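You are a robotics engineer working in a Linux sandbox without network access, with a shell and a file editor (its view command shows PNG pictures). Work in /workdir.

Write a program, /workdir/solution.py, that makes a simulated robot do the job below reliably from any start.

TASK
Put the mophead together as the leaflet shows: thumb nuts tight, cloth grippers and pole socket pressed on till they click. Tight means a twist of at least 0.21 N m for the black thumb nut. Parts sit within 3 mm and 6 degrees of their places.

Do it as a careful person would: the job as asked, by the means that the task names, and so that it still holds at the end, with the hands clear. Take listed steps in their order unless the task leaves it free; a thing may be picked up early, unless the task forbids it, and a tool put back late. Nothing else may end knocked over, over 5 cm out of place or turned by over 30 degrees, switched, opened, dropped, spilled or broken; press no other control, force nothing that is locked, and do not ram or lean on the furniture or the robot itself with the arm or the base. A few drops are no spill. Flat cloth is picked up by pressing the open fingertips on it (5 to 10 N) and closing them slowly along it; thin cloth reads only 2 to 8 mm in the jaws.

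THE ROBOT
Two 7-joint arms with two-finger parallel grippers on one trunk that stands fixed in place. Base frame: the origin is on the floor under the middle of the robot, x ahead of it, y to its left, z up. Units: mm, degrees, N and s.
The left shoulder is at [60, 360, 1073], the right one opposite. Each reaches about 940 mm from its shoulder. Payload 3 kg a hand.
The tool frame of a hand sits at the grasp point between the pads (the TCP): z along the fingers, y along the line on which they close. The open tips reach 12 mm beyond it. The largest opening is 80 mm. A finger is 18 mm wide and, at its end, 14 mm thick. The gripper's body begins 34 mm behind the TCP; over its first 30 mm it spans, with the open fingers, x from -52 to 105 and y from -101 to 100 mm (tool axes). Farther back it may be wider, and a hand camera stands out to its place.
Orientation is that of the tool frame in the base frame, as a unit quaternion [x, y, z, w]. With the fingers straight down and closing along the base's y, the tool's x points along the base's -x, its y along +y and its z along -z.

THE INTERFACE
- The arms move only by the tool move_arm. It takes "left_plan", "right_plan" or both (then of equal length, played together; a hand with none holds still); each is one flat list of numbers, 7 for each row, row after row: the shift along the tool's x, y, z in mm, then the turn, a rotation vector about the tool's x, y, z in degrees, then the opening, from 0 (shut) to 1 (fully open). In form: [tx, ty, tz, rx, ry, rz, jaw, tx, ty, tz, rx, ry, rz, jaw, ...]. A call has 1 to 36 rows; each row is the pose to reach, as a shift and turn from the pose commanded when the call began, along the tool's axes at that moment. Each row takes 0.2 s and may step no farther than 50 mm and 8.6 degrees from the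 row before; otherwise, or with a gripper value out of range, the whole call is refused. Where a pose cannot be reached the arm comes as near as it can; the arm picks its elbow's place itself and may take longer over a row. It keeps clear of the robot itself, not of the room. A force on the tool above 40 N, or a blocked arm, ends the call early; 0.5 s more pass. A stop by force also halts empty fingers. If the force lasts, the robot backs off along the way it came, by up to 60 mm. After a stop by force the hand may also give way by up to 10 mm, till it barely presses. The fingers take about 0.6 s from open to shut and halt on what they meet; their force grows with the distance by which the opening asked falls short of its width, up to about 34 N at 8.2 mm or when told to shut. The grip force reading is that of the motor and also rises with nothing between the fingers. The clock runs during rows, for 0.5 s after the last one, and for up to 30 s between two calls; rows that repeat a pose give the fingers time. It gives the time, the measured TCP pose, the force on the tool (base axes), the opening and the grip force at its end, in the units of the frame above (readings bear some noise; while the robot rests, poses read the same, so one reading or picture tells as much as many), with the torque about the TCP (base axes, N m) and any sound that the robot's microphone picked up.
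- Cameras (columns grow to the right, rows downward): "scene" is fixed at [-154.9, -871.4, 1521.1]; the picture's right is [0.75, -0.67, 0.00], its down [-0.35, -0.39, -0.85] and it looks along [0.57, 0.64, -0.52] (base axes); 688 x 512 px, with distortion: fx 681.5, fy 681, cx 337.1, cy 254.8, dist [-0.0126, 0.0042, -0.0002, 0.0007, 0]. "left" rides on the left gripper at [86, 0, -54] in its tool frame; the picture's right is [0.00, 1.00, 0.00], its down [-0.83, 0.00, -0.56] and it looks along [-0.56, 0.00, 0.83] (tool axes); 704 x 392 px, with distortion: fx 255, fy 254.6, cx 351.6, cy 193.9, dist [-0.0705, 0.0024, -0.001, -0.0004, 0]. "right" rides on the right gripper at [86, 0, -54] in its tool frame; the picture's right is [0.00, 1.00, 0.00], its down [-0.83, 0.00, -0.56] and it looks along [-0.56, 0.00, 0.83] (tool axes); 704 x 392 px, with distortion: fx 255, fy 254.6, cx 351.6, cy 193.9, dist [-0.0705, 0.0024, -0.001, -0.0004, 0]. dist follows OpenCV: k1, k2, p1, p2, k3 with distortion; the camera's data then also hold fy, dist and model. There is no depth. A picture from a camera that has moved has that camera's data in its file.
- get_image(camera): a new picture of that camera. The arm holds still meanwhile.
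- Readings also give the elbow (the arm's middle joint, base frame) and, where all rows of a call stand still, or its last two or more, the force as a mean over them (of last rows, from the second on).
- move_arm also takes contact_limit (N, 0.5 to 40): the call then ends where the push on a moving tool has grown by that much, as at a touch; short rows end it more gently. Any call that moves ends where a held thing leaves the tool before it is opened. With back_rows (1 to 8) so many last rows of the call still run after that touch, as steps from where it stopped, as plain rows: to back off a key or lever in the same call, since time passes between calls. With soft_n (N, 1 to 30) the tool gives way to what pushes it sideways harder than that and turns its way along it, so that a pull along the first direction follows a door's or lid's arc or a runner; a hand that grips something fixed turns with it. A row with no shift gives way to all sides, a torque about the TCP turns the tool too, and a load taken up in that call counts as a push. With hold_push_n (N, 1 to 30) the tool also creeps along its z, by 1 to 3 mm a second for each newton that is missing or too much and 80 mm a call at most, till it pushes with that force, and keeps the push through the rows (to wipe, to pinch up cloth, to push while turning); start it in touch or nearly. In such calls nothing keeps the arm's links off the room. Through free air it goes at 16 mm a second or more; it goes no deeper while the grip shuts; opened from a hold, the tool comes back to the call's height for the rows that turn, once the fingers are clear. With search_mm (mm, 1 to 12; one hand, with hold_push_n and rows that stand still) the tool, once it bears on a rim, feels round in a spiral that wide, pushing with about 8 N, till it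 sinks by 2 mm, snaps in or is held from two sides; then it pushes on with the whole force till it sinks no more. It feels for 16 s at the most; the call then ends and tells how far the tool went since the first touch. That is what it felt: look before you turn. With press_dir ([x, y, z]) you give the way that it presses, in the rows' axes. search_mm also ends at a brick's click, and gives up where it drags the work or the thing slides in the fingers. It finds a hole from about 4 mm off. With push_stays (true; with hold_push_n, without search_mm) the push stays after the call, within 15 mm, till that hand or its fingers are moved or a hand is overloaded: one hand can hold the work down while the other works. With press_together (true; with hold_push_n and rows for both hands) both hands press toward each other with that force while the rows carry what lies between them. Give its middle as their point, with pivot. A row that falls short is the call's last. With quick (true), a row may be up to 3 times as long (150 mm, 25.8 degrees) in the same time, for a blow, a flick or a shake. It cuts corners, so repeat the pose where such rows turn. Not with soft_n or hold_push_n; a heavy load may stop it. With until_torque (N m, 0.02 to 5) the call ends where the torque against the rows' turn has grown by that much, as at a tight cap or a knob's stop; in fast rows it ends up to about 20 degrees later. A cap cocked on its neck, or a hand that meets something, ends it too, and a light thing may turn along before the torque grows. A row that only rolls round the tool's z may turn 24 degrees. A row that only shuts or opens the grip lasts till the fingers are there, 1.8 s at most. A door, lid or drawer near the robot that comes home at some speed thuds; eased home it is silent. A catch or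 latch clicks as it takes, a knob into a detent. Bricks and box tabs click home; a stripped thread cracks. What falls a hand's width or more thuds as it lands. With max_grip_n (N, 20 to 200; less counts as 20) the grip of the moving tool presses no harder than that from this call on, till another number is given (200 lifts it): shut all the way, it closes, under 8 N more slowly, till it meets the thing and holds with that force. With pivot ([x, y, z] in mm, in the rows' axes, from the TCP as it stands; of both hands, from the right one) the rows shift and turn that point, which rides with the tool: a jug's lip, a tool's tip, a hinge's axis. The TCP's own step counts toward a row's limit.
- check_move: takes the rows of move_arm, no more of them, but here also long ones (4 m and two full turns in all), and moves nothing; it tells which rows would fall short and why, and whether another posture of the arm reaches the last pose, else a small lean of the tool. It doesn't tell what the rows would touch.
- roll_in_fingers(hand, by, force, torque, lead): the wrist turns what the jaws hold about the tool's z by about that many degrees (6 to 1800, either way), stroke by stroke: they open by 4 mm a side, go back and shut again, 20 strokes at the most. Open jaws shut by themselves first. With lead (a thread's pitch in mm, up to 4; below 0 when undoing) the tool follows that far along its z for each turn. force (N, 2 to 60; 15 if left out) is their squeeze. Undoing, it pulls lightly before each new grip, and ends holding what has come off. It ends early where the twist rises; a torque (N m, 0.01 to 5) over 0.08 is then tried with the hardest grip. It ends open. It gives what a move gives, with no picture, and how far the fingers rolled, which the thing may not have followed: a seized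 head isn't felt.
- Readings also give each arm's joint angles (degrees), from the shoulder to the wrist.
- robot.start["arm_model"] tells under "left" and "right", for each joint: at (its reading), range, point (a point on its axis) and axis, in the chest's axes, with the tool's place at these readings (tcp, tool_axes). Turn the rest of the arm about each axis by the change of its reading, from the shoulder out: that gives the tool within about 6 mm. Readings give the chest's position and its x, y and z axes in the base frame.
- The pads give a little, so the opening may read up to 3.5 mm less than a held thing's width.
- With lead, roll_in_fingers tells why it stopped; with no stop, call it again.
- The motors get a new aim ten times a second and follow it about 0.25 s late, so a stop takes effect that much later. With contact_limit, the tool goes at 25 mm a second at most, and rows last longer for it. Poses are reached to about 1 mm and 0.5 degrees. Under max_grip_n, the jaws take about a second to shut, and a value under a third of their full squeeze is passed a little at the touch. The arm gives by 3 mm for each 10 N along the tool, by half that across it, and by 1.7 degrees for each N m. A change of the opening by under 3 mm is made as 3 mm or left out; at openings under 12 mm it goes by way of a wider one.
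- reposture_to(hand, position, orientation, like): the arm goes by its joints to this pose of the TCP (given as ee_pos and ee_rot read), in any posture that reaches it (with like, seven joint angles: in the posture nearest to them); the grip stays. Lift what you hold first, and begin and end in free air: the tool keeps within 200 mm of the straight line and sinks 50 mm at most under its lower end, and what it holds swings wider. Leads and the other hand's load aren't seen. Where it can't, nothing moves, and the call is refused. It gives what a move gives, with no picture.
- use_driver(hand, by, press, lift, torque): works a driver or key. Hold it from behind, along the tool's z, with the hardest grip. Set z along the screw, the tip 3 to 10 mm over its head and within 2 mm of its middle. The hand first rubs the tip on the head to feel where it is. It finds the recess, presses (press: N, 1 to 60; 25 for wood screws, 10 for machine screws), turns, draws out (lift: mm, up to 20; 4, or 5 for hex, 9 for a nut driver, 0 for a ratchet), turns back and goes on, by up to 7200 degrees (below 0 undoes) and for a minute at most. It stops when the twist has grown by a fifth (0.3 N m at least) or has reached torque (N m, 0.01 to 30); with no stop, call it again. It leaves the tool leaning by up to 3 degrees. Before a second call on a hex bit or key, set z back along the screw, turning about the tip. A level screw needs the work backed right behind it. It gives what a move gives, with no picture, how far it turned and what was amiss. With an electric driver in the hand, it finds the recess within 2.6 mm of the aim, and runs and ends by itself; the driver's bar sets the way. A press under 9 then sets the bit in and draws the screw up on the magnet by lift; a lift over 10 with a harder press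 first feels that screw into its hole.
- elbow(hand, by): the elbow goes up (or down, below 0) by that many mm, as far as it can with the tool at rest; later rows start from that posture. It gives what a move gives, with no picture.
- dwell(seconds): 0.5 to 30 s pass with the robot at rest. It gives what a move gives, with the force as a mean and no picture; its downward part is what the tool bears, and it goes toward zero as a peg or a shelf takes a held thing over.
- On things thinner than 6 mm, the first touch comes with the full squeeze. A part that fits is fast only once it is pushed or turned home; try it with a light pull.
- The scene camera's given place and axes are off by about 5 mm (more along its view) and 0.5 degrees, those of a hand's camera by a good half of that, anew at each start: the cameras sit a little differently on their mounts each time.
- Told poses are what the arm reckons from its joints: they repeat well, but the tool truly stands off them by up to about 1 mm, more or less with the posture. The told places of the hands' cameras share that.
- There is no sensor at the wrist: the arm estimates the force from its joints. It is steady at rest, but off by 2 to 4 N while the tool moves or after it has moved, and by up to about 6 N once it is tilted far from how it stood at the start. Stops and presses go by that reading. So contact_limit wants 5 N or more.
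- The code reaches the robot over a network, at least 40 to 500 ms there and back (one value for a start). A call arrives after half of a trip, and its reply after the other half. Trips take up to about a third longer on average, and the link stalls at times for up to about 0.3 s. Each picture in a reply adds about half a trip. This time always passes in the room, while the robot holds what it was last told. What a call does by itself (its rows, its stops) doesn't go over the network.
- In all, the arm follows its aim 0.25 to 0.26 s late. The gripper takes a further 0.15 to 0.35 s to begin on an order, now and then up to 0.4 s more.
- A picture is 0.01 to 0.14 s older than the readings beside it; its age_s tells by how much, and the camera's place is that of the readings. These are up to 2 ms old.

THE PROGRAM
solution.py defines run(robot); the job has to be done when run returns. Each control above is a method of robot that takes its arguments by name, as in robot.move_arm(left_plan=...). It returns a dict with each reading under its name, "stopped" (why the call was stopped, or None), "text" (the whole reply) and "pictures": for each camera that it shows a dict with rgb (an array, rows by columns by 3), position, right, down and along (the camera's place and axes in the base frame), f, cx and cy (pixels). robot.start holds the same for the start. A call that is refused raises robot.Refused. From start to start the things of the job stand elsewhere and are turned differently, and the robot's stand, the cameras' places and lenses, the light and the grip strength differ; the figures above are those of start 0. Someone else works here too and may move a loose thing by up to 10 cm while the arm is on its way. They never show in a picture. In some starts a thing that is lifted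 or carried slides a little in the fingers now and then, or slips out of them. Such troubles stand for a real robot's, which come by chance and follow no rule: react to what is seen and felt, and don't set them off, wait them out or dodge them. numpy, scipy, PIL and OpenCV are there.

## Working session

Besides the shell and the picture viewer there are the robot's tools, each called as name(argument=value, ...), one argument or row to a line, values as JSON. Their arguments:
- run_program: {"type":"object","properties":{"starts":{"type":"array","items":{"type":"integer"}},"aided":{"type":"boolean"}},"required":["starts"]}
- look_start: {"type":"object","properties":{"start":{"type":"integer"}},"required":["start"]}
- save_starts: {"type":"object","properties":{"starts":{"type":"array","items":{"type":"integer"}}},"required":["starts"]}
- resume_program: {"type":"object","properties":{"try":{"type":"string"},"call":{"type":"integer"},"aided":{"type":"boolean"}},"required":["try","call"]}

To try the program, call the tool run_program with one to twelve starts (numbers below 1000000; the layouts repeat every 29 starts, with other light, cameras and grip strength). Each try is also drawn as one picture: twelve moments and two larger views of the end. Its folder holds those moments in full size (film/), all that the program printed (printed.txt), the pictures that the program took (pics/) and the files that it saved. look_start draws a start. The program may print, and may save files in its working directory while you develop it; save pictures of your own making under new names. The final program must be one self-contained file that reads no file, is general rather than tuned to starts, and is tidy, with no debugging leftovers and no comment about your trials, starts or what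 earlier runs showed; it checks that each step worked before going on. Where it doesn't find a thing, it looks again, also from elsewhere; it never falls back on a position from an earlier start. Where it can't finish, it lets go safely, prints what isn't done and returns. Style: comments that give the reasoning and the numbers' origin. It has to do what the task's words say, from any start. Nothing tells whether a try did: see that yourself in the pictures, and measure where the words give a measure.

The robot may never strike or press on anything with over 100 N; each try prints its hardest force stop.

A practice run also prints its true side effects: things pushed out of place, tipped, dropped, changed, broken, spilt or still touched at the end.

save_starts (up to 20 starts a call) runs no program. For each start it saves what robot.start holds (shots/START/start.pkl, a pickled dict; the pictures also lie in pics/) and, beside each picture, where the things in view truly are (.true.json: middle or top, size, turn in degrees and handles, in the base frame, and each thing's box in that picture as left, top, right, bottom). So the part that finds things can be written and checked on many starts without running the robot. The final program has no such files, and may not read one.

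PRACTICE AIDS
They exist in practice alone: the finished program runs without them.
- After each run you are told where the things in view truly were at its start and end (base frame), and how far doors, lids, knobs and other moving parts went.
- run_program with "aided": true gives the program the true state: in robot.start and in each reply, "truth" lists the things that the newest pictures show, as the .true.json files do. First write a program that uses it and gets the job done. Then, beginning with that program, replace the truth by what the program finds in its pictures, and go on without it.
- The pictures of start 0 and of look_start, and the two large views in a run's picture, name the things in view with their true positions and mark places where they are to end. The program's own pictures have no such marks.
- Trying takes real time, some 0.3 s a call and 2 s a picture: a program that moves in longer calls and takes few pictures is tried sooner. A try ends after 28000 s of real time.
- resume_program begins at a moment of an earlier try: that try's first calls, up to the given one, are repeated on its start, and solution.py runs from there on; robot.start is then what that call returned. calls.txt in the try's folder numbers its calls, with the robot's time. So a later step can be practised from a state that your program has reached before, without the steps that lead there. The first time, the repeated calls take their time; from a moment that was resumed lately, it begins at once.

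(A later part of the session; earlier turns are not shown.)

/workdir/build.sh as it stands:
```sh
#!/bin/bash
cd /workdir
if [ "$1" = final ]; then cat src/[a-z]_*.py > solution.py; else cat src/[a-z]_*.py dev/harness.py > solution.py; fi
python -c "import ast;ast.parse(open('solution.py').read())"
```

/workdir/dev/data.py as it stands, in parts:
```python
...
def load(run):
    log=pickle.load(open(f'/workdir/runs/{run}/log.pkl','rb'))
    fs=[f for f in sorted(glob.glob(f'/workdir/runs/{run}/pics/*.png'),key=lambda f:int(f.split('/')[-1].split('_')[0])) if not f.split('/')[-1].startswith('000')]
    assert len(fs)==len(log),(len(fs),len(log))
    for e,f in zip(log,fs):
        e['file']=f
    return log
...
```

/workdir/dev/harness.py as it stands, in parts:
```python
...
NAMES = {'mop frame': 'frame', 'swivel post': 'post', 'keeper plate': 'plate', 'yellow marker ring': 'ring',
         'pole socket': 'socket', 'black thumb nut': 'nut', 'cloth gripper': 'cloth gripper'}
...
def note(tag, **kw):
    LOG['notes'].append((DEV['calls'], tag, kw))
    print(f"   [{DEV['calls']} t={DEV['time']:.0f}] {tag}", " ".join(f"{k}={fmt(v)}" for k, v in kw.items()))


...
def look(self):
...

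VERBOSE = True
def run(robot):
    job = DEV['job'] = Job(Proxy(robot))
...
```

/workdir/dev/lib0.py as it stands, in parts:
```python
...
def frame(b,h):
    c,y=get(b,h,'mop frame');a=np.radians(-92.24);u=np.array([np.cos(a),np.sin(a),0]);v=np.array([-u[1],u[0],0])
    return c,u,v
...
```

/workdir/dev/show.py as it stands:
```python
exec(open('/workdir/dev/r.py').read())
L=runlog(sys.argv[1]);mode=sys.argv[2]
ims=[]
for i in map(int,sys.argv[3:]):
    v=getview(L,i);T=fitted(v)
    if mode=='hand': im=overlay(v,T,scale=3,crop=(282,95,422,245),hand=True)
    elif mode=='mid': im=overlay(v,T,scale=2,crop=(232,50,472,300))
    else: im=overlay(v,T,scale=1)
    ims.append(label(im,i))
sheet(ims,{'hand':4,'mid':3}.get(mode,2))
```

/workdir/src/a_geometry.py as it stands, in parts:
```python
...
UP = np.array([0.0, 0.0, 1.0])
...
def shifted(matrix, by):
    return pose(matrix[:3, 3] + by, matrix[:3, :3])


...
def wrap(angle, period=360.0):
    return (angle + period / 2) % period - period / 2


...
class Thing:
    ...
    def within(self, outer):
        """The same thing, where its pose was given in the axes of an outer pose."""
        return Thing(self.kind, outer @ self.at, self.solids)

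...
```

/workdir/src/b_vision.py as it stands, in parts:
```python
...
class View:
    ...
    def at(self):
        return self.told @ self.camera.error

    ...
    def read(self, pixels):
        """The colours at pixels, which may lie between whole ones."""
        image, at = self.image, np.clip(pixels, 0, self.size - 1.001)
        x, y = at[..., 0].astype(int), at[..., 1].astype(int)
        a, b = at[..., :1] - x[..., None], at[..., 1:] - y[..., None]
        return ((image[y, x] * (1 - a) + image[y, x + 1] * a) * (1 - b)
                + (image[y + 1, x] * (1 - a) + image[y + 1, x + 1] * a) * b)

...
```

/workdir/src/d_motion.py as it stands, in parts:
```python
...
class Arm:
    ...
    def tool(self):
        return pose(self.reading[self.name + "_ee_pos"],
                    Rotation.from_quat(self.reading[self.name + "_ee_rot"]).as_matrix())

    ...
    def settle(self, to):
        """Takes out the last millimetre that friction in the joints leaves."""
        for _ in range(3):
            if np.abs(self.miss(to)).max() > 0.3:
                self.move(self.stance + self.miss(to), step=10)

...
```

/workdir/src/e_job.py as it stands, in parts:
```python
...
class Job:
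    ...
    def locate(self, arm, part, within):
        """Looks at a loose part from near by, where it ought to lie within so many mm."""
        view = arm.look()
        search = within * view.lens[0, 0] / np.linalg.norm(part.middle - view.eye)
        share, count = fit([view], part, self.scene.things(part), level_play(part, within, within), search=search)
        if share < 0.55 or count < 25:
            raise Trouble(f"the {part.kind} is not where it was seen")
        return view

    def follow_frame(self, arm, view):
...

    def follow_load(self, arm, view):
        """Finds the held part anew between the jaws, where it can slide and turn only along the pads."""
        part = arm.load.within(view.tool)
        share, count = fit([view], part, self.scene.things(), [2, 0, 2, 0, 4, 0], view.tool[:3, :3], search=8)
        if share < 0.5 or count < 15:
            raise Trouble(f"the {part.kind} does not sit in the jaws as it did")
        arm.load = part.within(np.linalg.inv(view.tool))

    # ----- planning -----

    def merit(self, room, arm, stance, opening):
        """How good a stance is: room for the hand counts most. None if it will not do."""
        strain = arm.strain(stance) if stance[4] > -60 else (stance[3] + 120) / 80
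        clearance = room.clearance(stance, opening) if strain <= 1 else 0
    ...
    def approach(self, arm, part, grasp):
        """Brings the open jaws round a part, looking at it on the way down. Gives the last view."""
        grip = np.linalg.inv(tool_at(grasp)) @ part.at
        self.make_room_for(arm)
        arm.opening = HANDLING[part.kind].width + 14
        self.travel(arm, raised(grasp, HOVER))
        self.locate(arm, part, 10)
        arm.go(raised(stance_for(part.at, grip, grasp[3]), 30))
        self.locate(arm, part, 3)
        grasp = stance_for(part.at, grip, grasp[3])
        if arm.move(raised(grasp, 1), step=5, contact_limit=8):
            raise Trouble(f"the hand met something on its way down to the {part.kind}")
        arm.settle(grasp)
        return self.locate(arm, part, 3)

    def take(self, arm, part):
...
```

View /workdir/pics/a.png

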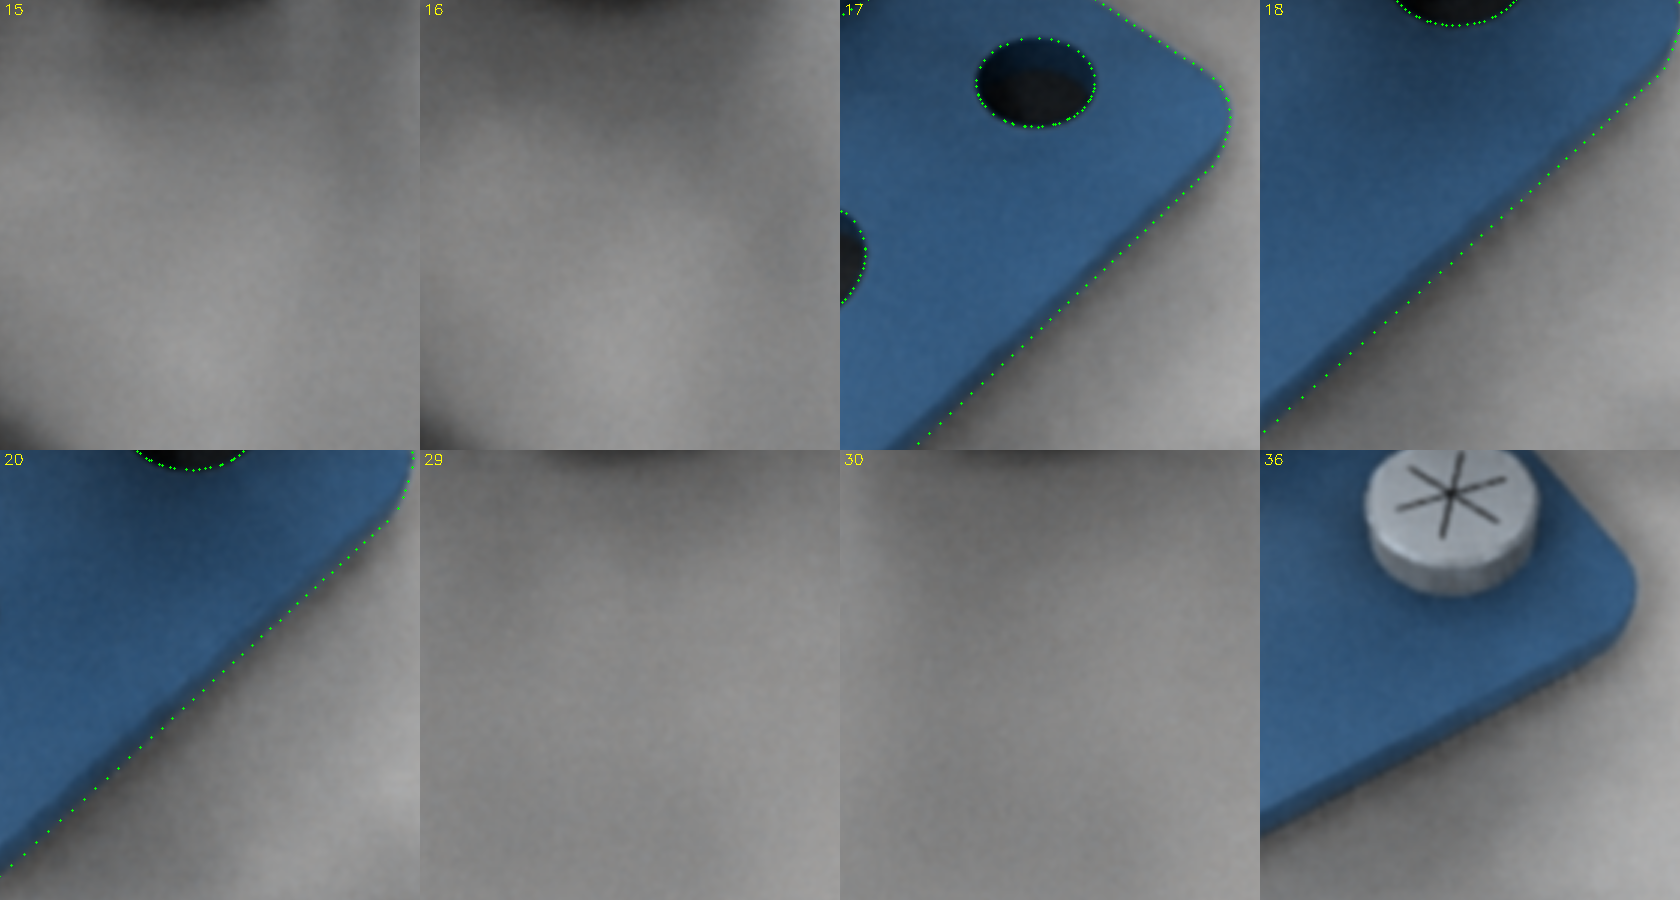

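```bash
cd /workdir && sed -i 's/crop=(282,95,422,245),hand=True/crop=(287,225,417,345),hand=True/; s/crop=(232,50,472,300)/crop=(232,130,472,370)/' dev/show.py; python dev/show.py 017_start0 hand 15 16 17 18 20 29 30 36
```

```text
(no output)
```

View /workdir/pics/a.png

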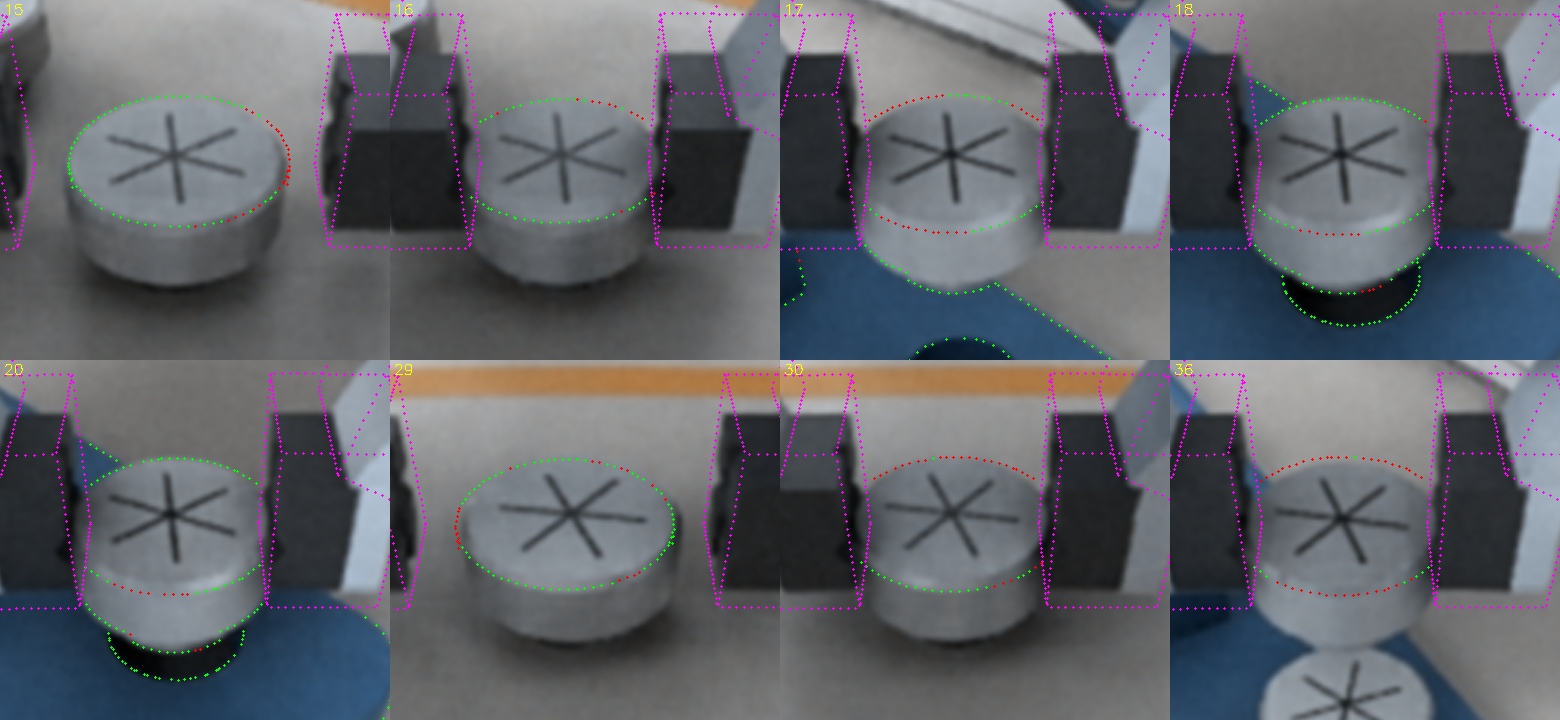

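```bash
cd /workdir && python - <<'EOF'
s=open('src/e_job.py').read()
s=s.replace('''        arm.settle(grasp)
        return self.locate(arm, part, 3)
''','''        arm.settle(grasp)
        return arm.look()
''')
s=s.replace('''        view = arm.look()
        goal = shifted(scene.frame.at @ seat.at, UP * rest)
''','''        view = arm.look()
        self.follow_frame(arm, view)
        goal = shifted(scene.frame.at @ seat.at, UP * rest)
''')
open('src/e_job.py','w').write(s)
s=open('dev/harness.py').read()
s=s.replace("VERBOSE = True\n",'''def follow_load(self, arm, view):
    part = arm.load.within(view.tool)
    T = [t for t in view.truth if NAMES.get(t['name']) == part.kind]
    t = min(T, key=lambda t: np.linalg.norm(t['centre'] - part.middle))
    d = view.tool[:3, :3].T @ (t['centre'] - part.middle)
    note('true_grip', kind=part.kind, look=view.number, grip=arm.load.middle, d=d, tilt=t['tilt'], dyaw=wrap(t['yaw'] - part.yaw, 180) if part.kind in ('post', 'plate') else 0, w=arm.width)
    if np.linalg.norm(d) > 2.2:
        d[1] = 0
        arm.load.at[:3, 3] += d
Job.follow_load = follow_load

VERBOSE = True
''')
open('dev/harness.py','w').write(s)
EOF
./build.sh
```

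```text
(no output)
```

run_program(
  starts=[0],
  aided=true,
)

```text
start 0: the program ran to its end; ended at 978 s after 616 calls; force stops 0; side effects: none; picture: runs/018_start0/film.png
truly, at the start (base frame, mm): mop frame middle [603.0, -53.0, 764.0], turned -92.0 degrees; swivel post middle [662.0, 137.0, 768.0], turned -131.0 degrees; keeper plate middle [465.0, -43.0, 756.0], turned -93.0 degrees; yellow marker ring middle [687.0, -255.0, 746.0], turned -149.0 degrees; pole socket middle [553.0, -245.0, 754.0], turned -173.0 degrees; black thumb nut middle [408.0, -55.0, 746.0], turned -4.0 degrees; black thumb nut middle [399.0, -200.0, 746.0], turned 49.0 degrees; cloth gripper middle [567.0, 191.0, 748.0], turned -66.0 degrees; cloth gripper middle [459.0, 93.0, 748.0], turned -115.0 degrees; cloth gripper middle [506.0, 253.0, 748.0], turned -97.0 degrees; cloth gripper middle [404.0, 112.0, 748.0], turned -9.0 degrees; new filter middle [650.0, 290.0, 770.0], turned -90.0 degrees; wooden rest middle [465.0, -43.0, 746.0], turned -93.0 degrees; vacuum motor unit middle [730.0, 400.0, 808.0], turned -90.0 degrees; scrap tray middle [760.0, 255.0, 755.0], turned -90.0 degrees; mophead leaflet middle [837.0, -63.0, 873.0], turned -88.0 degrees
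truly, at the end (base frame, mm): mop frame middle [606.0, -50.0, 764.0], turned -93.0 degrees; swivel post middle [606.0, -50.0, 783.0], turned -93.0 degrees; keeper plate middle [606.0, -50.0, 773.0], turned -93.0 degrees; yellow marker ring middle [606.0, -50.0, 783.0], turned -32.0 degrees; pole socket middle [606.0, -50.0, 825.0], turned -126.0 degrees; black thumb nut middle [609.0, -2.0, 785.0], turned 163.0 degrees; black thumb nut middle [604.0, -98.0, 783.0], turned 75.0 degrees; cloth gripper middle [638.0, 51.0, 756.0], turned -55.0 degrees; cloth gripper middle [627.0, -155.0, 756.0], turned -149.0 degrees; cloth gripper middle [586.0, 54.0, 756.0], turned -85.0 degrees; cloth gripper middle [575.0, -152.0, 756.0], turned -58.0 degrees; dosing cup middle [655.0, 595.0, 768.0], turned -90.0 degrees; vacuum motor unit middle [730.0, 400.0, 808.0], turned -90.0 degrees; new filter middle [650.0, 290.0, 770.0], turned -90.0 degrees
 follow_frame kind=frame look=93 share=0.82 n=989 moved=[0.1 0.3 0. ] err=[-0.8  0.7  0. ]
   [571 t=916] lowered height=-0.50 force=[0.4, -1.2, 2.4]
   [574 t=918] follow_frame kind=frame look=94 share=0.79 n=1125 moved=[-0.   0.3  0. ] err=[-0.8  0.   0. ]
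   [574 t=918] inspect kind=ring look=94 share=1.00 n=65 moved=[-0.1  0.7  0.5] err=[ 0.1 -0.3  0.5]
   [574 t=918] inspect share=1.00 count=65 off=[-0.1  0.7  0.5] tilt=0.54
   [578 t=924] locate kind=socket look=95 share=0.84 n=184 moved=[-2.1 -2.   0. ] err=[-0.1  0.3  0. ]
   [580 t=926] locate kind=socket look=96 share=0.87 n=233 moved=[ 0.  -0.1  0. ] err=[-0.1  0.2  0. ]
   [584 t=930] bore r=8.85
   [588 t=938] locate kind=socket look=98 share=0.97 n=184 moved=[-0.1 -0.   0. ] err=[-0.2  0.2  0. ]
   [590 t=940] locate kind=socket look=99 share=0.96 n=233 moved=[0.2 0.2 0. ] err=[0.  0.4 0. ]
   [595 t=945] bore r=11.10
   [597 t=947] true_grip kind=socket look=101 grip=[-22.    0.    3.3] d=[-0.9 -0.3  0.2] tilt=90 dyaw=0 w=26.90
   [602 t=955] true_grip kind=socket look=102 grip=[-22.    0.    3.3] d=[ 1.2 -0.2  1.7] tilt=1 dyaw=0 w=26.90
   [602 t=955] follow_frame kind=frame look=102 share=0.92 n=60 moved=[-0.7 -2.3  0. ] err=[-1.5 -2.2  0. ]
   [607 t=960] true_grip kind=socket look=103 grip=[-22.    0.    3.3] d=[ 1.5 -0.   2. ] tilt=1 dyaw=0 w=26.90
   [607 t=960] follow_frame kind=frame look=103 share=0.98 n=105 moved=[-0.2 -0.   0. ] err=[-1.7 -2.3  0. ]
   [610 t=962] true_grip kind=socket look=104 grip=[-20.5   0.    5.3] d=[-0.5  0.2 -0.6] tilt=1 dyaw=0 w=26.90
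   [610 t=962] follow_frame kind=frame look=104 share=0.98 n=116 moved=[-0.  0.  0.] err=[-1.7 -2.2  0. ]
   [611 t=964] lowered height=23.08 force=[3.3, 1.6, -2.7]
   [612 t=970] sound heard=['heard: snap']
   [612 t=970] stopped why=stopped in row 3 (right hand): it sank and bears again, or is held from two sides; the commanded pose is now the measured one
   [612 t=970] pressed height=1.33 clicked=True text=['the right tool went since the first touch: [0.5, 3.7, -21.4]', 'heard: snap', 'stopped in row 3 (right hand): it sank and bears again, or is held from two sides; the commanded pose is now t']
   [615 t=973] follow_frame kind=frame look=105 share=0.74 n=202 moved=[0.1 0.6 0. ] err=[-0.6 -1.6  0. ]
   [615 t=973] inspect kind=socket look=105 share=0.94 n=71 moved=[-0.8 -0.4 -0.8] err=[-1.3 -2.  -0.8]
   [615 t=973] inspect share=0.94 count=71 off=[-0.8 -0.4 -0.8] tilt=1.34
done
END calls 616 time 978.4 cpu 30 looks 106
```

```bash
cd /workdir; grep -v "follow_frame\|locate\|sound\|stopped why" runs/018_start0/printed.txt | cut -c1-210
```

```text
   [19 t=29] calibrate kind=frame look=8 share=0.94 n=3222 moved=[2.2 5.7 0. ] err=[1.1 0.8 0. ]
   [28 t=45] calibrate kind=frame look=12 share=0.94 n=3126 moved=[-1.2 -1.1  0. ] err=[-0.  -0.3  0. ]
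   [39 t=74] true_grip kind=cloth gripper look=16 grip=[-0.4  0.  12. ] d=[ 2.6 -0.7 -0. ] tilt=0 dyaw=0 w=26.20
   [45 t=80] true_grip kind=cloth gripper look=17 grip=[ 2.2  0.  12. ] d=[-0.2 -0.4  0.2] tilt=0 dyaw=0 w=26.20
   [50 t=84] true_grip kind=cloth gripper look=18 grip=[ 2.2  0.  12. ] d=[-0.2 -0.8  0.1] tilt=0 dyaw=0 w=26.20
   [54 t=88] true_grip kind=cloth gripper look=19 grip=[ 2.2  0.  12. ] d=[-0.4  0.1  0. ] tilt=0 dyaw=0 w=26.20
   [58 t=91] true_grip kind=cloth gripper look=20 grip=[ 2.2  0.  12. ] d=[-0.1 -0.8 -0.4] tilt=0 dyaw=0 w=26.20
   [59 t=93] lowered height=5.90 force=[2.0, 0.3, 0.3]
   [60 t=96] pressed height=0.21 clicked=True text=['the right tool went since the first touch: [-1.2, -0.5, -5.7]', 'heard: snap', 'stopped in row 3 (right hand): it sank and bears again, or is held from two s
   [63 t=98] inspect kind=cloth gripper look=21 share=0.99 n=99 moved=[-0.  -1.7  1.8] err=[-1.  -1.6  1.8]
   [63 t=98] inspect share=0.99 count=99 off=[-0.  -1.7  1.8] tilt=0.73
   [74 t=110] true_grip kind=cloth gripper look=25 grip=[ 0.1  0.  12. ] d=[ 1.4 -0.4  0.2] tilt=0 dyaw=0 w=26.20
   [78 t=115] true_grip kind=cloth gripper look=26 grip=[ 0.1  0.  12. ] d=[0.8 0.1 0.3] tilt=0 dyaw=0 w=26.20
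   [83 t=119] true_grip kind=cloth gripper look=27 grip=[ 0.1  0.  12. ] d=[ 1.1 -0.4 -0.2] tilt=0 dyaw=0 w=26.20
   [87 t=123] true_grip kind=cloth gripper look=28 grip=[ 0.1  0.  12. ] d=[ 0.7 -0.7  0.1] tilt=0 dyaw=0 w=26.20
   [88 t=125] lowered height=1.50 force=[0.4, 2.0, 2.2]
   [89 t=142] pressed height=1.20 clicked=False text=['the right tool went since the first touch: [1.5, -2.9, 0.0]']
   [93 t=146] inspect kind=cloth gripper look=29 share=0.99 n=99 moved=[-1.5 -1.5  2.8] err=[-1.9 -1.3  1.8]
   [93 t=146] inspect share=0.99 count=99 off=[-1.5 -1.5  2.8] tilt=0.99
   [98 t=155] pressed from above height=0.60 clicked=True
   [112 t=172] true_grip kind=cloth gripper look=34 grip=[ 0.   0.  12.2] d=[-2.2 -0.3 -0.3] tilt=0 dyaw=0 w=25.80
   [116 t=176] true_grip kind=cloth gripper look=35 grip=[-2.2  0.  11.9] d=[ 0.6 -0.9 -0.8] tilt=0 dyaw=0 w=25.80
   [121 t=180] true_grip kind=cloth gripper look=36 grip=[-2.2  0.  11.9] d=[ 0.8 -0.5 -0.4] tilt=0 dyaw=0 w=25.80
   [125 t=184] true_grip kind=cloth gripper look=37 grip=[-2.2  0.  11.9] d=[ 1.  -1.2 -0.2] tilt=0 dyaw=0 w=25.80
   [126 t=186] lowered height=1.82 force=[1.7, -1.2, -1.2]
   [127 t=203] pressed height=1.31 clicked=False text=['the left tool went since the first touch: [2.6, 2.6, -0.2]']
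   [131 t=207] inspect kind=cloth gripper look=38 share=0.98 n=105 moved=[-0.9  1.2  2.9] err=[0.3 2.5 1.9]
   [131 t=207] inspect share=0.98 count=105 off=[-0.9  1.2  2.9] tilt=0.49
   [139 t=219] pressed from above height=0.20 clicked=True
   [153 t=234] true_grip kind=cloth gripper look=43 grip=[ 0.8  0.  12. ] d=[-2.  -0.4 -0.5] tilt=0 dyaw=0 w=26.20
   [157 t=238] true_grip kind=cloth gripper look=44 grip=[ 0.8  0.  12. ] d=[-1.1 -1.3 -0.5] tilt=1 dyaw=0 w=26.20
   [162 t=243] true_grip kind=cloth gripper look=45 grip=[ 0.8  0.  12. ] d=[-0.8 -1.  -1. ] tilt=0 dyaw=0 w=28.60
   [166 t=247] true_grip kind=cloth gripper look=46 grip=[ 0.8  0.  12. ] d=[-0.9 -0.9 -0.6] tilt=0 dyaw=0 w=28.60
   [170 t=251] true_grip kind=cloth gripper look=47 grip=[ 0.8  0.  12. ] d=[-0.8 -1.  -0.6] tilt=0 dyaw=0 w=28.60
   [174 t=256] lowered height=5.71 force=[1.8, -0.5, -0.6]
   [175 t=273] pressed height=0.90 clicked=False text=['the left tool went since the first touch: [-0.1, 2.8, -0.1]']
   [179 t=277] inspect kind=cloth gripper look=48 share=0.98 n=105 moved=[-1.   2.   3.1] err=[-0.3  2.7  2.1]
   [179 t=277] inspect share=0.98 count=105 off=[-1.   2.   3.1] tilt=0.24
   [187 t=289] pressed from above height=0.50 clicked=True
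   [199 t=302] true_grip kind=post look=53 grip=[-0.3  0.  20. ] d=[-1.9  0.2 -0.6] tilt=0 dyaw=-0.32 w=18.00
   [205 t=308] true_grip kind=post look=54 grip=[-0.3  0.  20. ] d=[-1.3 -1.1 -1.2] tilt=0 dyaw=-0.50 w=18.00
   [210 t=313] true_grip kind=post look=55 grip=[-0.3  0.  20. ] d=[-0.9 -0.2 -0.6] tilt=0 dyaw=-0.50 w=18.00
   [214 t=316] true_grip kind=post look=56 grip=[-0.3  0.  20. ] d=[-0.7 -0.3 -0.8] tilt=0 dyaw=-0.49 w=18.00
   [218 t=320] true_grip kind=post look=57 grip=[-0.3  0.  20. ] d=[-0.6 -1.  -1. ] tilt=0 dyaw=0.00 w=18.00
   [222 t=325] lowered height=-0.10 force=[-1.5, 0.2, -0.8]
   [225 t=328] inspect kind=post look=58 share=0.80 n=81 moved=[0.5 0.5 1. ] err=[1.4 1.6 1. ]
   [225 t=328] inspect share=0.80 count=81 off=[0.5 0.5 1. ] tilt=2.14
   [237 t=345] true_grip kind=plate look=62 grip=[-0.   0.   8.9] d=[ 0.9 -0.5  0.2] tilt=0 dyaw=0.31 w=41.10
   [241 t=348] true_grip kind=plate look=63 grip=[-0.   0.   8.9] d=[ 0.2 -0.1 -0.4] tilt=0 dyaw=-0.37 w=41.10
   [246 t=353] true_grip kind=plate look=64 grip=[-0.   0.   8.9] d=[ 0.2 -0.4 -0.4] tilt=0 dyaw=-0.37 w=41.10
   [250 t=356] true_grip kind=plate look=65 grip=[-0.   0.   8.9] d=[ 0.6 -0.8 -0.5] tilt=0 dyaw=0.13 w=41.10
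   [251 t=360] lowered height=0.00 force=[1.9, -0.4, -0.2]
   [254 t=363] inspect kind=plate look=66 share=0.92 n=238 moved=[-0.2 -0.   0.4] err=[-0.5  0.2  0.4]
   [254 t=363] inspect share=0.92 count=238 off=[-0.2 -0.   0.4] tilt=0.27
   [266 t=375] true_grip kind=nut look=70 grip=[0.  0.  7.8] d=[ 0.9 -0.3 -0. ] tilt=0 dyaw=0 w=27.00
   [270 t=378] true_grip kind=nut look=71 grip=[0.  0.  7.8] d=[ 0.6 -1.1  0.3] tilt=0 dyaw=0 w=27.00
   [272 t=380] true_grip kind=nut look=72 grip=[0.  0.  7.8] d=[ 1.4 -0.3  0.3] tilt=0 dyaw=0 w=27.00
   [273 t=382] lowered height=5.70 force=[0.7, -0.6, 0.6]
   [276 t=384] inspect kind=nut look=73 share=1.00 n=130 moved=[ 0.  -0.6  0.7] err=[-0.1  0.1  0.7]
   [276 t=384] inspect share=1.00 count=130 off=[ 0.  -0.6  0.7] tilt=0.92
   [329 t=490] stroke n=5 swept=120.00 moment=[-0.26, 0.38, 0.12] text=['stopped in row 16 (right hand): the torque grew by the amount asked; the commanded pose is now the measured on']
   [414 t=664] stroke n=17 swept=111.21 moment=[-0.22, -0.04, -0.22] text=['stopped in row 15 (right hand): the torque grew by the amount asked; the commanded pose is now the measured on']
   [419 t=672] stroke n=18 swept=3.07 moment=[-0.06, 0.11, -0.21] text=['stopped in row 3 (right hand): the torque grew by the amount asked; the commanded pose is now the measured one']
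   [436 t=692] true_grip kind=nut look=79 grip=[0.1 0.  7.9] d=[ 1.1 -0.  -0.1] tilt=0 dyaw=0 w=27.00
   [440 t=696] true_grip kind=nut look=80 grip=[0.1 0.  7.9] d=[ 1.  -0.1 -0.7] tilt=0 dyaw=0 w=27.00
   [445 t=700] true_grip kind=nut look=81 grip=[0.1 0.  7.9] d=[ 1.3 -0.4 -0.1] tilt=0 dyaw=0 w=27.00
   [449 t=704] true_grip kind=nut look=82 grip=[0.1 0.  7.9] d=[ 1.2 -0.6 -0. ] tilt=0 dyaw=0 w=27.00
   [453 t=708] true_grip kind=nut look=83 grip=[0.1 0.  7.9] d=[ 1.5 -0.2 -0.4] tilt=0 dyaw=0 w=27.00
   [454 t=710] lowered height=5.80 force=[0.1, 0.9, 0.2]
   [457 t=712] inspect kind=nut look=84 share=0.93 n=129 moved=[ 0.3 -0.4  0.8] err=[ 0.1 -0.1  0.8]
   [457 t=712] inspect share=0.93 count=129 off=[ 0.3 -0.4  0.8] tilt=1.09
   [537 t=872] stroke n=10 swept=21.48 moment=[0.0, 0.13, 0.06] text=['stopped in row 4 (left hand): the torque grew by the amount asked; the commanded pose is now the measured one']
   [541 t=877] stroke n=11 swept=10.98 moment=[0.01, 0.24, -0.06] text=['stopped in row 4 (left hand): the torque grew by the amount asked; the commanded pose is now the measured one']
   [557 t=898] true_grip kind=ring look=90 grip=[0.7 0.  8.1] d=[-1.3 -0.4  0.2] tilt=0 dyaw=0 w=29.10
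   [561 t=904] true_grip kind=ring look=91 grip=[0.7 0.  8.1] d=[-0.5 -0.3 -0.4] tilt=0 dyaw=0 w=29.10
   [566 t=909] true_grip kind=ring look=92 grip=[0.7 0.  8.1] d=[-0.3 -0.6 -0.7] tilt=0 dyaw=0 w=29.10
   [570 t=912] true_grip kind=ring look=93 grip=[0.7 0.  8.1] d=[-0.3 -0.7 -0.6] tilt=0 dyaw=0 w=29.10
   [571 t=916] lowered height=-0.50 force=[0.4, -1.2, 2.4]
   [574 t=918] inspect kind=ring look=94 share=1.00 n=65 moved=[-0.1  0.7  0.5] err=[ 0.1 -0.3  0.5]
   [574 t=918] inspect share=1.00 count=65 off=[-0.1  0.7  0.5] tilt=0.54
   [584 t=930] bore r=8.85
   [595 t=945] bore r=11.10
   [597 t=947] true_grip kind=socket look=101 grip=[-22.    0.    3.3] d=[-0.9 -0.3  0.2] tilt=90 dyaw=0 w=26.90
   [602 t=955] true_grip kind=socket look=102 grip=[-22.    0.    3.3] d=[ 1.2 -0.2  1.7] tilt=1 dyaw=0 w=26.90
   [607 t=960] true_grip kind=socket look=103 grip=[-22.    0.    3.3] d=[ 1.5 -0.   2. ] tilt=1 dyaw=0 w=26.90
   [610 t=962] true_grip kind=socket look=104 grip=[-20.5   0.    5.3] d=[-0.5  0.2 -0.6] tilt=1 dyaw=0 w=26.90
   [611 t=964] lowered height=23.08 force=[3.3, 1.6, -2.7]
   [612 t=970] pressed height=1.33 clicked=True text=['the right tool went since the first touch: [0.5, 3.7, -21.4]', 'heard: snap', 'stopped in row 3 (right hand): it sank and bears again, or is held from two 
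   [615 t=973] inspect kind=socket look=105 share=0.94 n=71 moved=[-0.8 -0.4 -0.8] err=[-1.3 -2.  -0.8]
   [615 t=973] inspect share=0.94 count=71 off=[-0.8 -0.4 -0.8] tilt=1.34
done
END calls 616 time 978.4 cpu 30 looks 106
```

View /workdir/runs/018_start0/film.png

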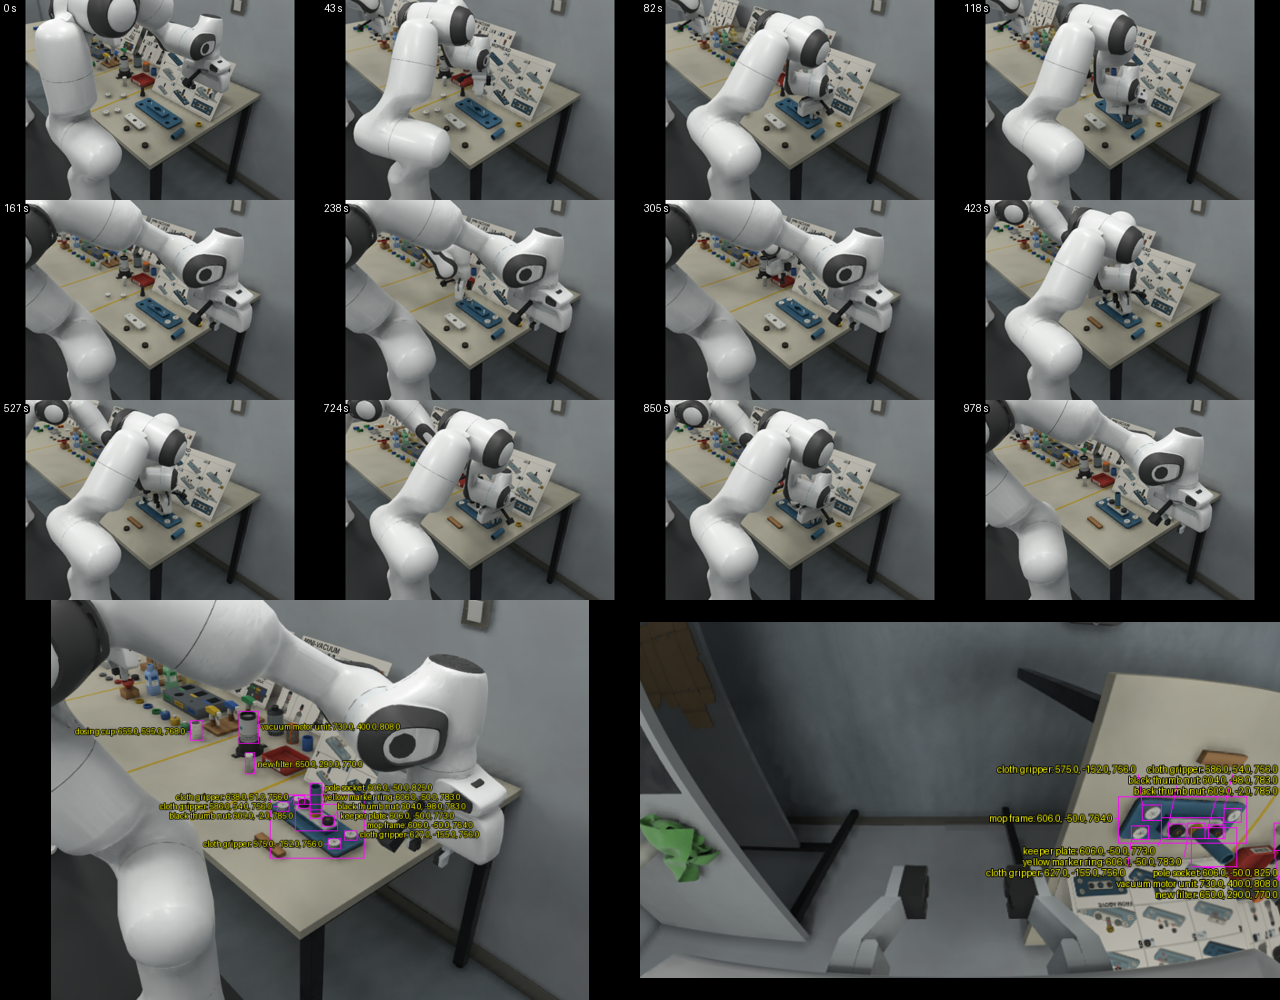

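```bash
cd /workdir && cut -c1-330 runs/009_start0/printed.txt | sed 's/err \[[^]]*\] \[[^]]*\]//' | tail -22; sed -n '/^def run/,$p' runs/008_start0/solution.py; cut -c1-330 runs/008_start0/printed.txt | sed 's/err \[[^]]*\] \[[^]]*\]//' | tail -22; grep -n "locate" runs/018_start0/printed.txt | cut -c1-150 | head -24
```

```text
touch t 155.5 [ 599.1 -105.4  796.6]  F [2.9, 1.2, -1.1] M [-0.25, 0.23, 0.04] w 26.5 34.5 ["stopped in row 9 (right hand): the force on the tool changed by as much as was asked; the commanded pose now lies on the row's line, as far along as the tool got"]
      black thumb nut [599.0, -105.0, 789.0] 48.0 0 [783.0, 795.0]
roll t 184.4 [ 598.7 -106.2  795.5]  F [0.2, 2.8, 0.1] M [-0.47, 0.04, 0.05] w 41.8 0.0 ['fingers rolled: 360.0', 'strokes: 4']
      black thumb nut [599.0, -106.0, 788.0] 48.0 0 [782.0, 794.0]
      mop frame [599.0, -58.0, 764.0] -91.0 0 [740.0, 788.0]
[24.7, 33.2, 0.5, 116.6, 0.9, 30.0, 24.5]
roll t 214.7 [ 597.9 -106.7  794.7]  F [2.2, 0.4, -2.2] M [-0.23, 0.24, -0.02] w 41.7 0.0 ['fingers rolled: 360.0', 'strokes: 4']
      black thumb nut [598.0, -106.0, 787.0] 47.0 0 [781.0, 793.0]
      mop frame [599.0, -58.0, 764.0] -91.0 0 [740.0, 788.0]
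[24.0, 33.1, 1.1, 117.0, 1.0, 29.4, 24.6]
roll t 244.2 [ 598.1 -107.8  794.7]  F [2.7, 0.9, -2.5] M [-0.18, 0.24, 0.02] w 41.7 0.1 ['fingers rolled: 360.0', 'strokes: 4']
      black thumb nut [598.0, -107.0, 786.0] 45.0 0 [780.0, 792.0]
      mop frame [599.0, -59.0, 764.0] -91.0 0 [740.0, 788.0]
[22.8, 33.0, 2.1, 117.5, 1.3, 28.3, 24.5]
roll t 274.2 [ 598.6 -108.8  795. ]  F [3.0, 1.3, -0.6] M [-0.25, 0.25, -0.05] w 41.7 0.1 ['fingers rolled: 360.0', 'strokes: 4']
      black thumb nut [598.0, -109.0, 785.0] 44.0 0 [779.0, 791.0]
      mop frame [600.0, -61.0, 764.0] -93.0 0 [740.0, 788.0]
[21.3, 33.0, 3.3, 117.5, 1.6, 28.5, 23.9]
roll t 304.5 [ 597.5 -109.8  794.6]  F [1.0, 0.3, -0.2] M [-0.16, 0.04, 0.04] w 41.8 0.0 ['fingers rolled: 360.0', 'strokes: 4']
      black thumb nut [598.0, -109.0, 784.0] 43.0 0 [778.0, 790.0]
      mop frame [601.0, -61.0, 764.0] -94.0 0 [740.0, 788.0]
[20.4, 32.8, 4.1, 118.3, 1.9, 27.3, 23.2]
def run(robot):
    b=Bot(robot)
    h='right';S=np.array([599,-105,0.])
    for i in range(6):
        b.last=robot.roll_in_fingers(hand=h,by=360,lead=1.5,torque=0.3)
        b.show(h,'roll');get(b,h,'black thumb nut',S);get(b,h,'mop frame')
        print(b.last['right_joint angles'])
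      mop frame [600.0, -57.0, 764.0] -91.0 0 [740.0, 788.0]
[17.2, 29.4, 7.9, 116.9, -6.6, 33.9, 29.4]
roll t 160.1 [ 600.1 -105.4  829.8]  F [2.0, 1.7, -0.8] M [-0.36, 0.13, -0.01] w 0.0 27.0 ['fingers rolled: 0.0', 'strokes: 0', 'stopped: the jaws are shut, and hold nothing']
      black thumb nut [408.0, -55.0, 746.0] -4.0 0 [740.0, 752.0]
      mop frame [600.0, -57.0, 764.0] -91.0 0 [740.0, 788.0]
[17.2, 29.4, 7.9, 116.9, -6.6, 33.9, 29.4]
roll t 162.7 [ 600.1 -105.5  829.8]  F [2.0, 1.8, -0.7] M [-0.34, 0.11, -0.01] w 0.0 26.0 ['fingers rolled: 0.0', 'strokes: 0', 'stopped: the jaws are shut, and hold nothing']
      black thumb nut [408.0, -55.0, 746.0] -4.0 0 [740.0, 752.0]
      mop frame [600.0, -57.0, 764.0] -91.0 0 [740.0, 788.0]
[17.2, 29.4, 7.9, 116.9, -6.6, 33.9, 29.4]
roll t 165.3 [ 600.1 -105.5  829.8]  F [1.9, 1.8, -0.6] M [-0.34, 0.11, 0.0] w 0.0 26.4 ['fingers rolled: 0.0', 'strokes: 0', 'stopped: the jaws are shut, and hold nothing']
      black thumb nut [408.0, -55.0, 746.0] -4.0 0 [740.0, 752.0]
      mop frame [600.0, -57.0, 764.0] -91.0 0 [740.0, 788.0]
[17.2, 29.4, 7.9, 116.9, -6.6, 33.9, 29.4]
roll t 168.0 [ 600.1 -105.4  829.8]  F [2.0, 1.7, -0.5] M [-0.32, 0.13, 0.03] w 0.0 26.2 ['fingers rolled: 0.0', 'strokes: 0', 'stopped: the jaws are shut, and hold nothing']
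      black thumb nut [408.0, -55.0, 746.0] -4.0 0 [740.0, 752.0]
      mop frame [600.0, -57.0, 764.0] -91.0 0 [740.0, 788.0]
[17.2, 29.4, 7.9, 116.9, -6.6, 33.9, 29.4]
roll t 170.6 [ 600.1 -105.5  829.8]  F [1.8, 1.7, -0.7] M [-0.35, 0.1, 0.01] w 0.0 26.5 ['fingers rolled: 0.0', 'strokes: 0', 'stopped: the jaws are shut, and hold nothing']
      black thumb nut [408.0, -55.0, 746.0] -4.0 0 [740.0, 752.0]
      mop frame [600.0, -57.0, 764.0] -91.0 0 [740.0, 788.0]
[17.2, 29.4, 7.9, 116.9, -6.6, 33.9, 29.4]
3:   [30 t=65] locate kind=cloth gripper look=13 share=0.94 n=68 moved=[-1.2 -1.2  0. ] err=[-0.6 -0.1  0. ]
4:   [32 t=66] locate kind=cloth gripper look=14 share=0.69 n=80 moved=[-0.6  0.6  0. ] err=[-1.2  0.5  0. ]
21:   [65 t=102] locate kind=cloth gripper look=22 share=0.84 n=69 moved=[-1.3 -1.4  0. ] err=[-0.7  0.1  0. ]
22:   [67 t=103] locate kind=cloth gripper look=23 share=0.78 n=80 moved=[-0.5  0.7  0. ] err=[-1.2  0.8  0. ]
38:   [104 t=164] locate kind=cloth gripper look=31 share=0.97 n=73 moved=[-0.3  0.3  0. ] err=[0.  1.3 0. ]
39:   [106 t=166] locate kind=cloth gripper look=32 share=0.95 n=84 moved=[0.3 0.1 0. ] err=[0.3 1.4 0. ]
55:   [144 t=225] locate kind=cloth gripper look=40 share=0.94 n=70 moved=[-0.2  0.3  0. ] err=[0.3 1.2 0. ]
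56:   [146 t=226] locate kind=cloth gripper look=41 share=0.92 n=85 moved=[0.2 0.2 0. ] err=[0.5 1.3 0. ]
74:   [192 t=296] locate kind=post look=50 share=0.95 n=131 moved=[0.  0.1 0. ] err=[0.6 1.7 0. ]
75:   [194 t=297] locate kind=post look=51 share=0.98 n=172 moved=[-0.  -0.2  0. ] err=[0.5 1.5 0. ]
89:   [228 t=336] locate kind=plate look=59 share=0.96 n=286 moved=[-1.6 -1.2  0. ] err=[ 0.3 -0.4  0. ]
90:   [230 t=337] locate kind=plate look=60 share=0.96 n=352 moved=[-0.4 -0.1  0. ] err=[-0.2 -0.4  0. ]
102:   [258 t=367] locate kind=nut look=67 share=1.00 n=115 moved=[-2.2 -1.7  0. ] err=[-0.6  0.3  0. ]
103:   [260 t=369] locate kind=nut look=68 share=1.00 n=145 moved=[0.  0.2 0. ] err=[-0.6  0.5  0. ]
118:   [427 t=684] locate kind=nut look=76 share=1.00 n=114 moved=[-1.4 -1.4  0. ] err=[-0.1  0.4  0. ]
119:   [429 t=685] locate kind=nut look=77 share=1.00 n=145 moved=[-0.2 -0.2  0. ] err=[-0.3  0.2  0. ]
137:   [549 t=890] locate kind=ring look=87 share=1.00 n=127 moved=[-2.2 -2.4  0. ] err=[-1.1 -0.1  0. ]
138:   [551 t=892] locate kind=ring look=88 share=0.97 n=160 moved=[0.1 0.2 0. ] err=[-1.   0.1  0. ]
150:   [578 t=924] locate kind=socket look=95 share=0.84 n=184 moved=[-2.1 -2.   0. ] err=[-0.1  0.3  0. ]
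151:   [580 t=926] locate kind=socket look=96 share=0.87 n=233 moved=[ 0.  -0.1  0. ] err=[-0.1  0.2  0. ]
153:   [588 t=938] locate kind=socket look=98 share=0.97 n=184 moved=[-0.1 -0.   0. ] err=[-0.2  0.2  0. ]
154:   [590 t=940] locate kind=socket look=99 share=0.96 n=233 moved=[0.2 0.2 0. ] err=[0.  0.4 0. ]
```

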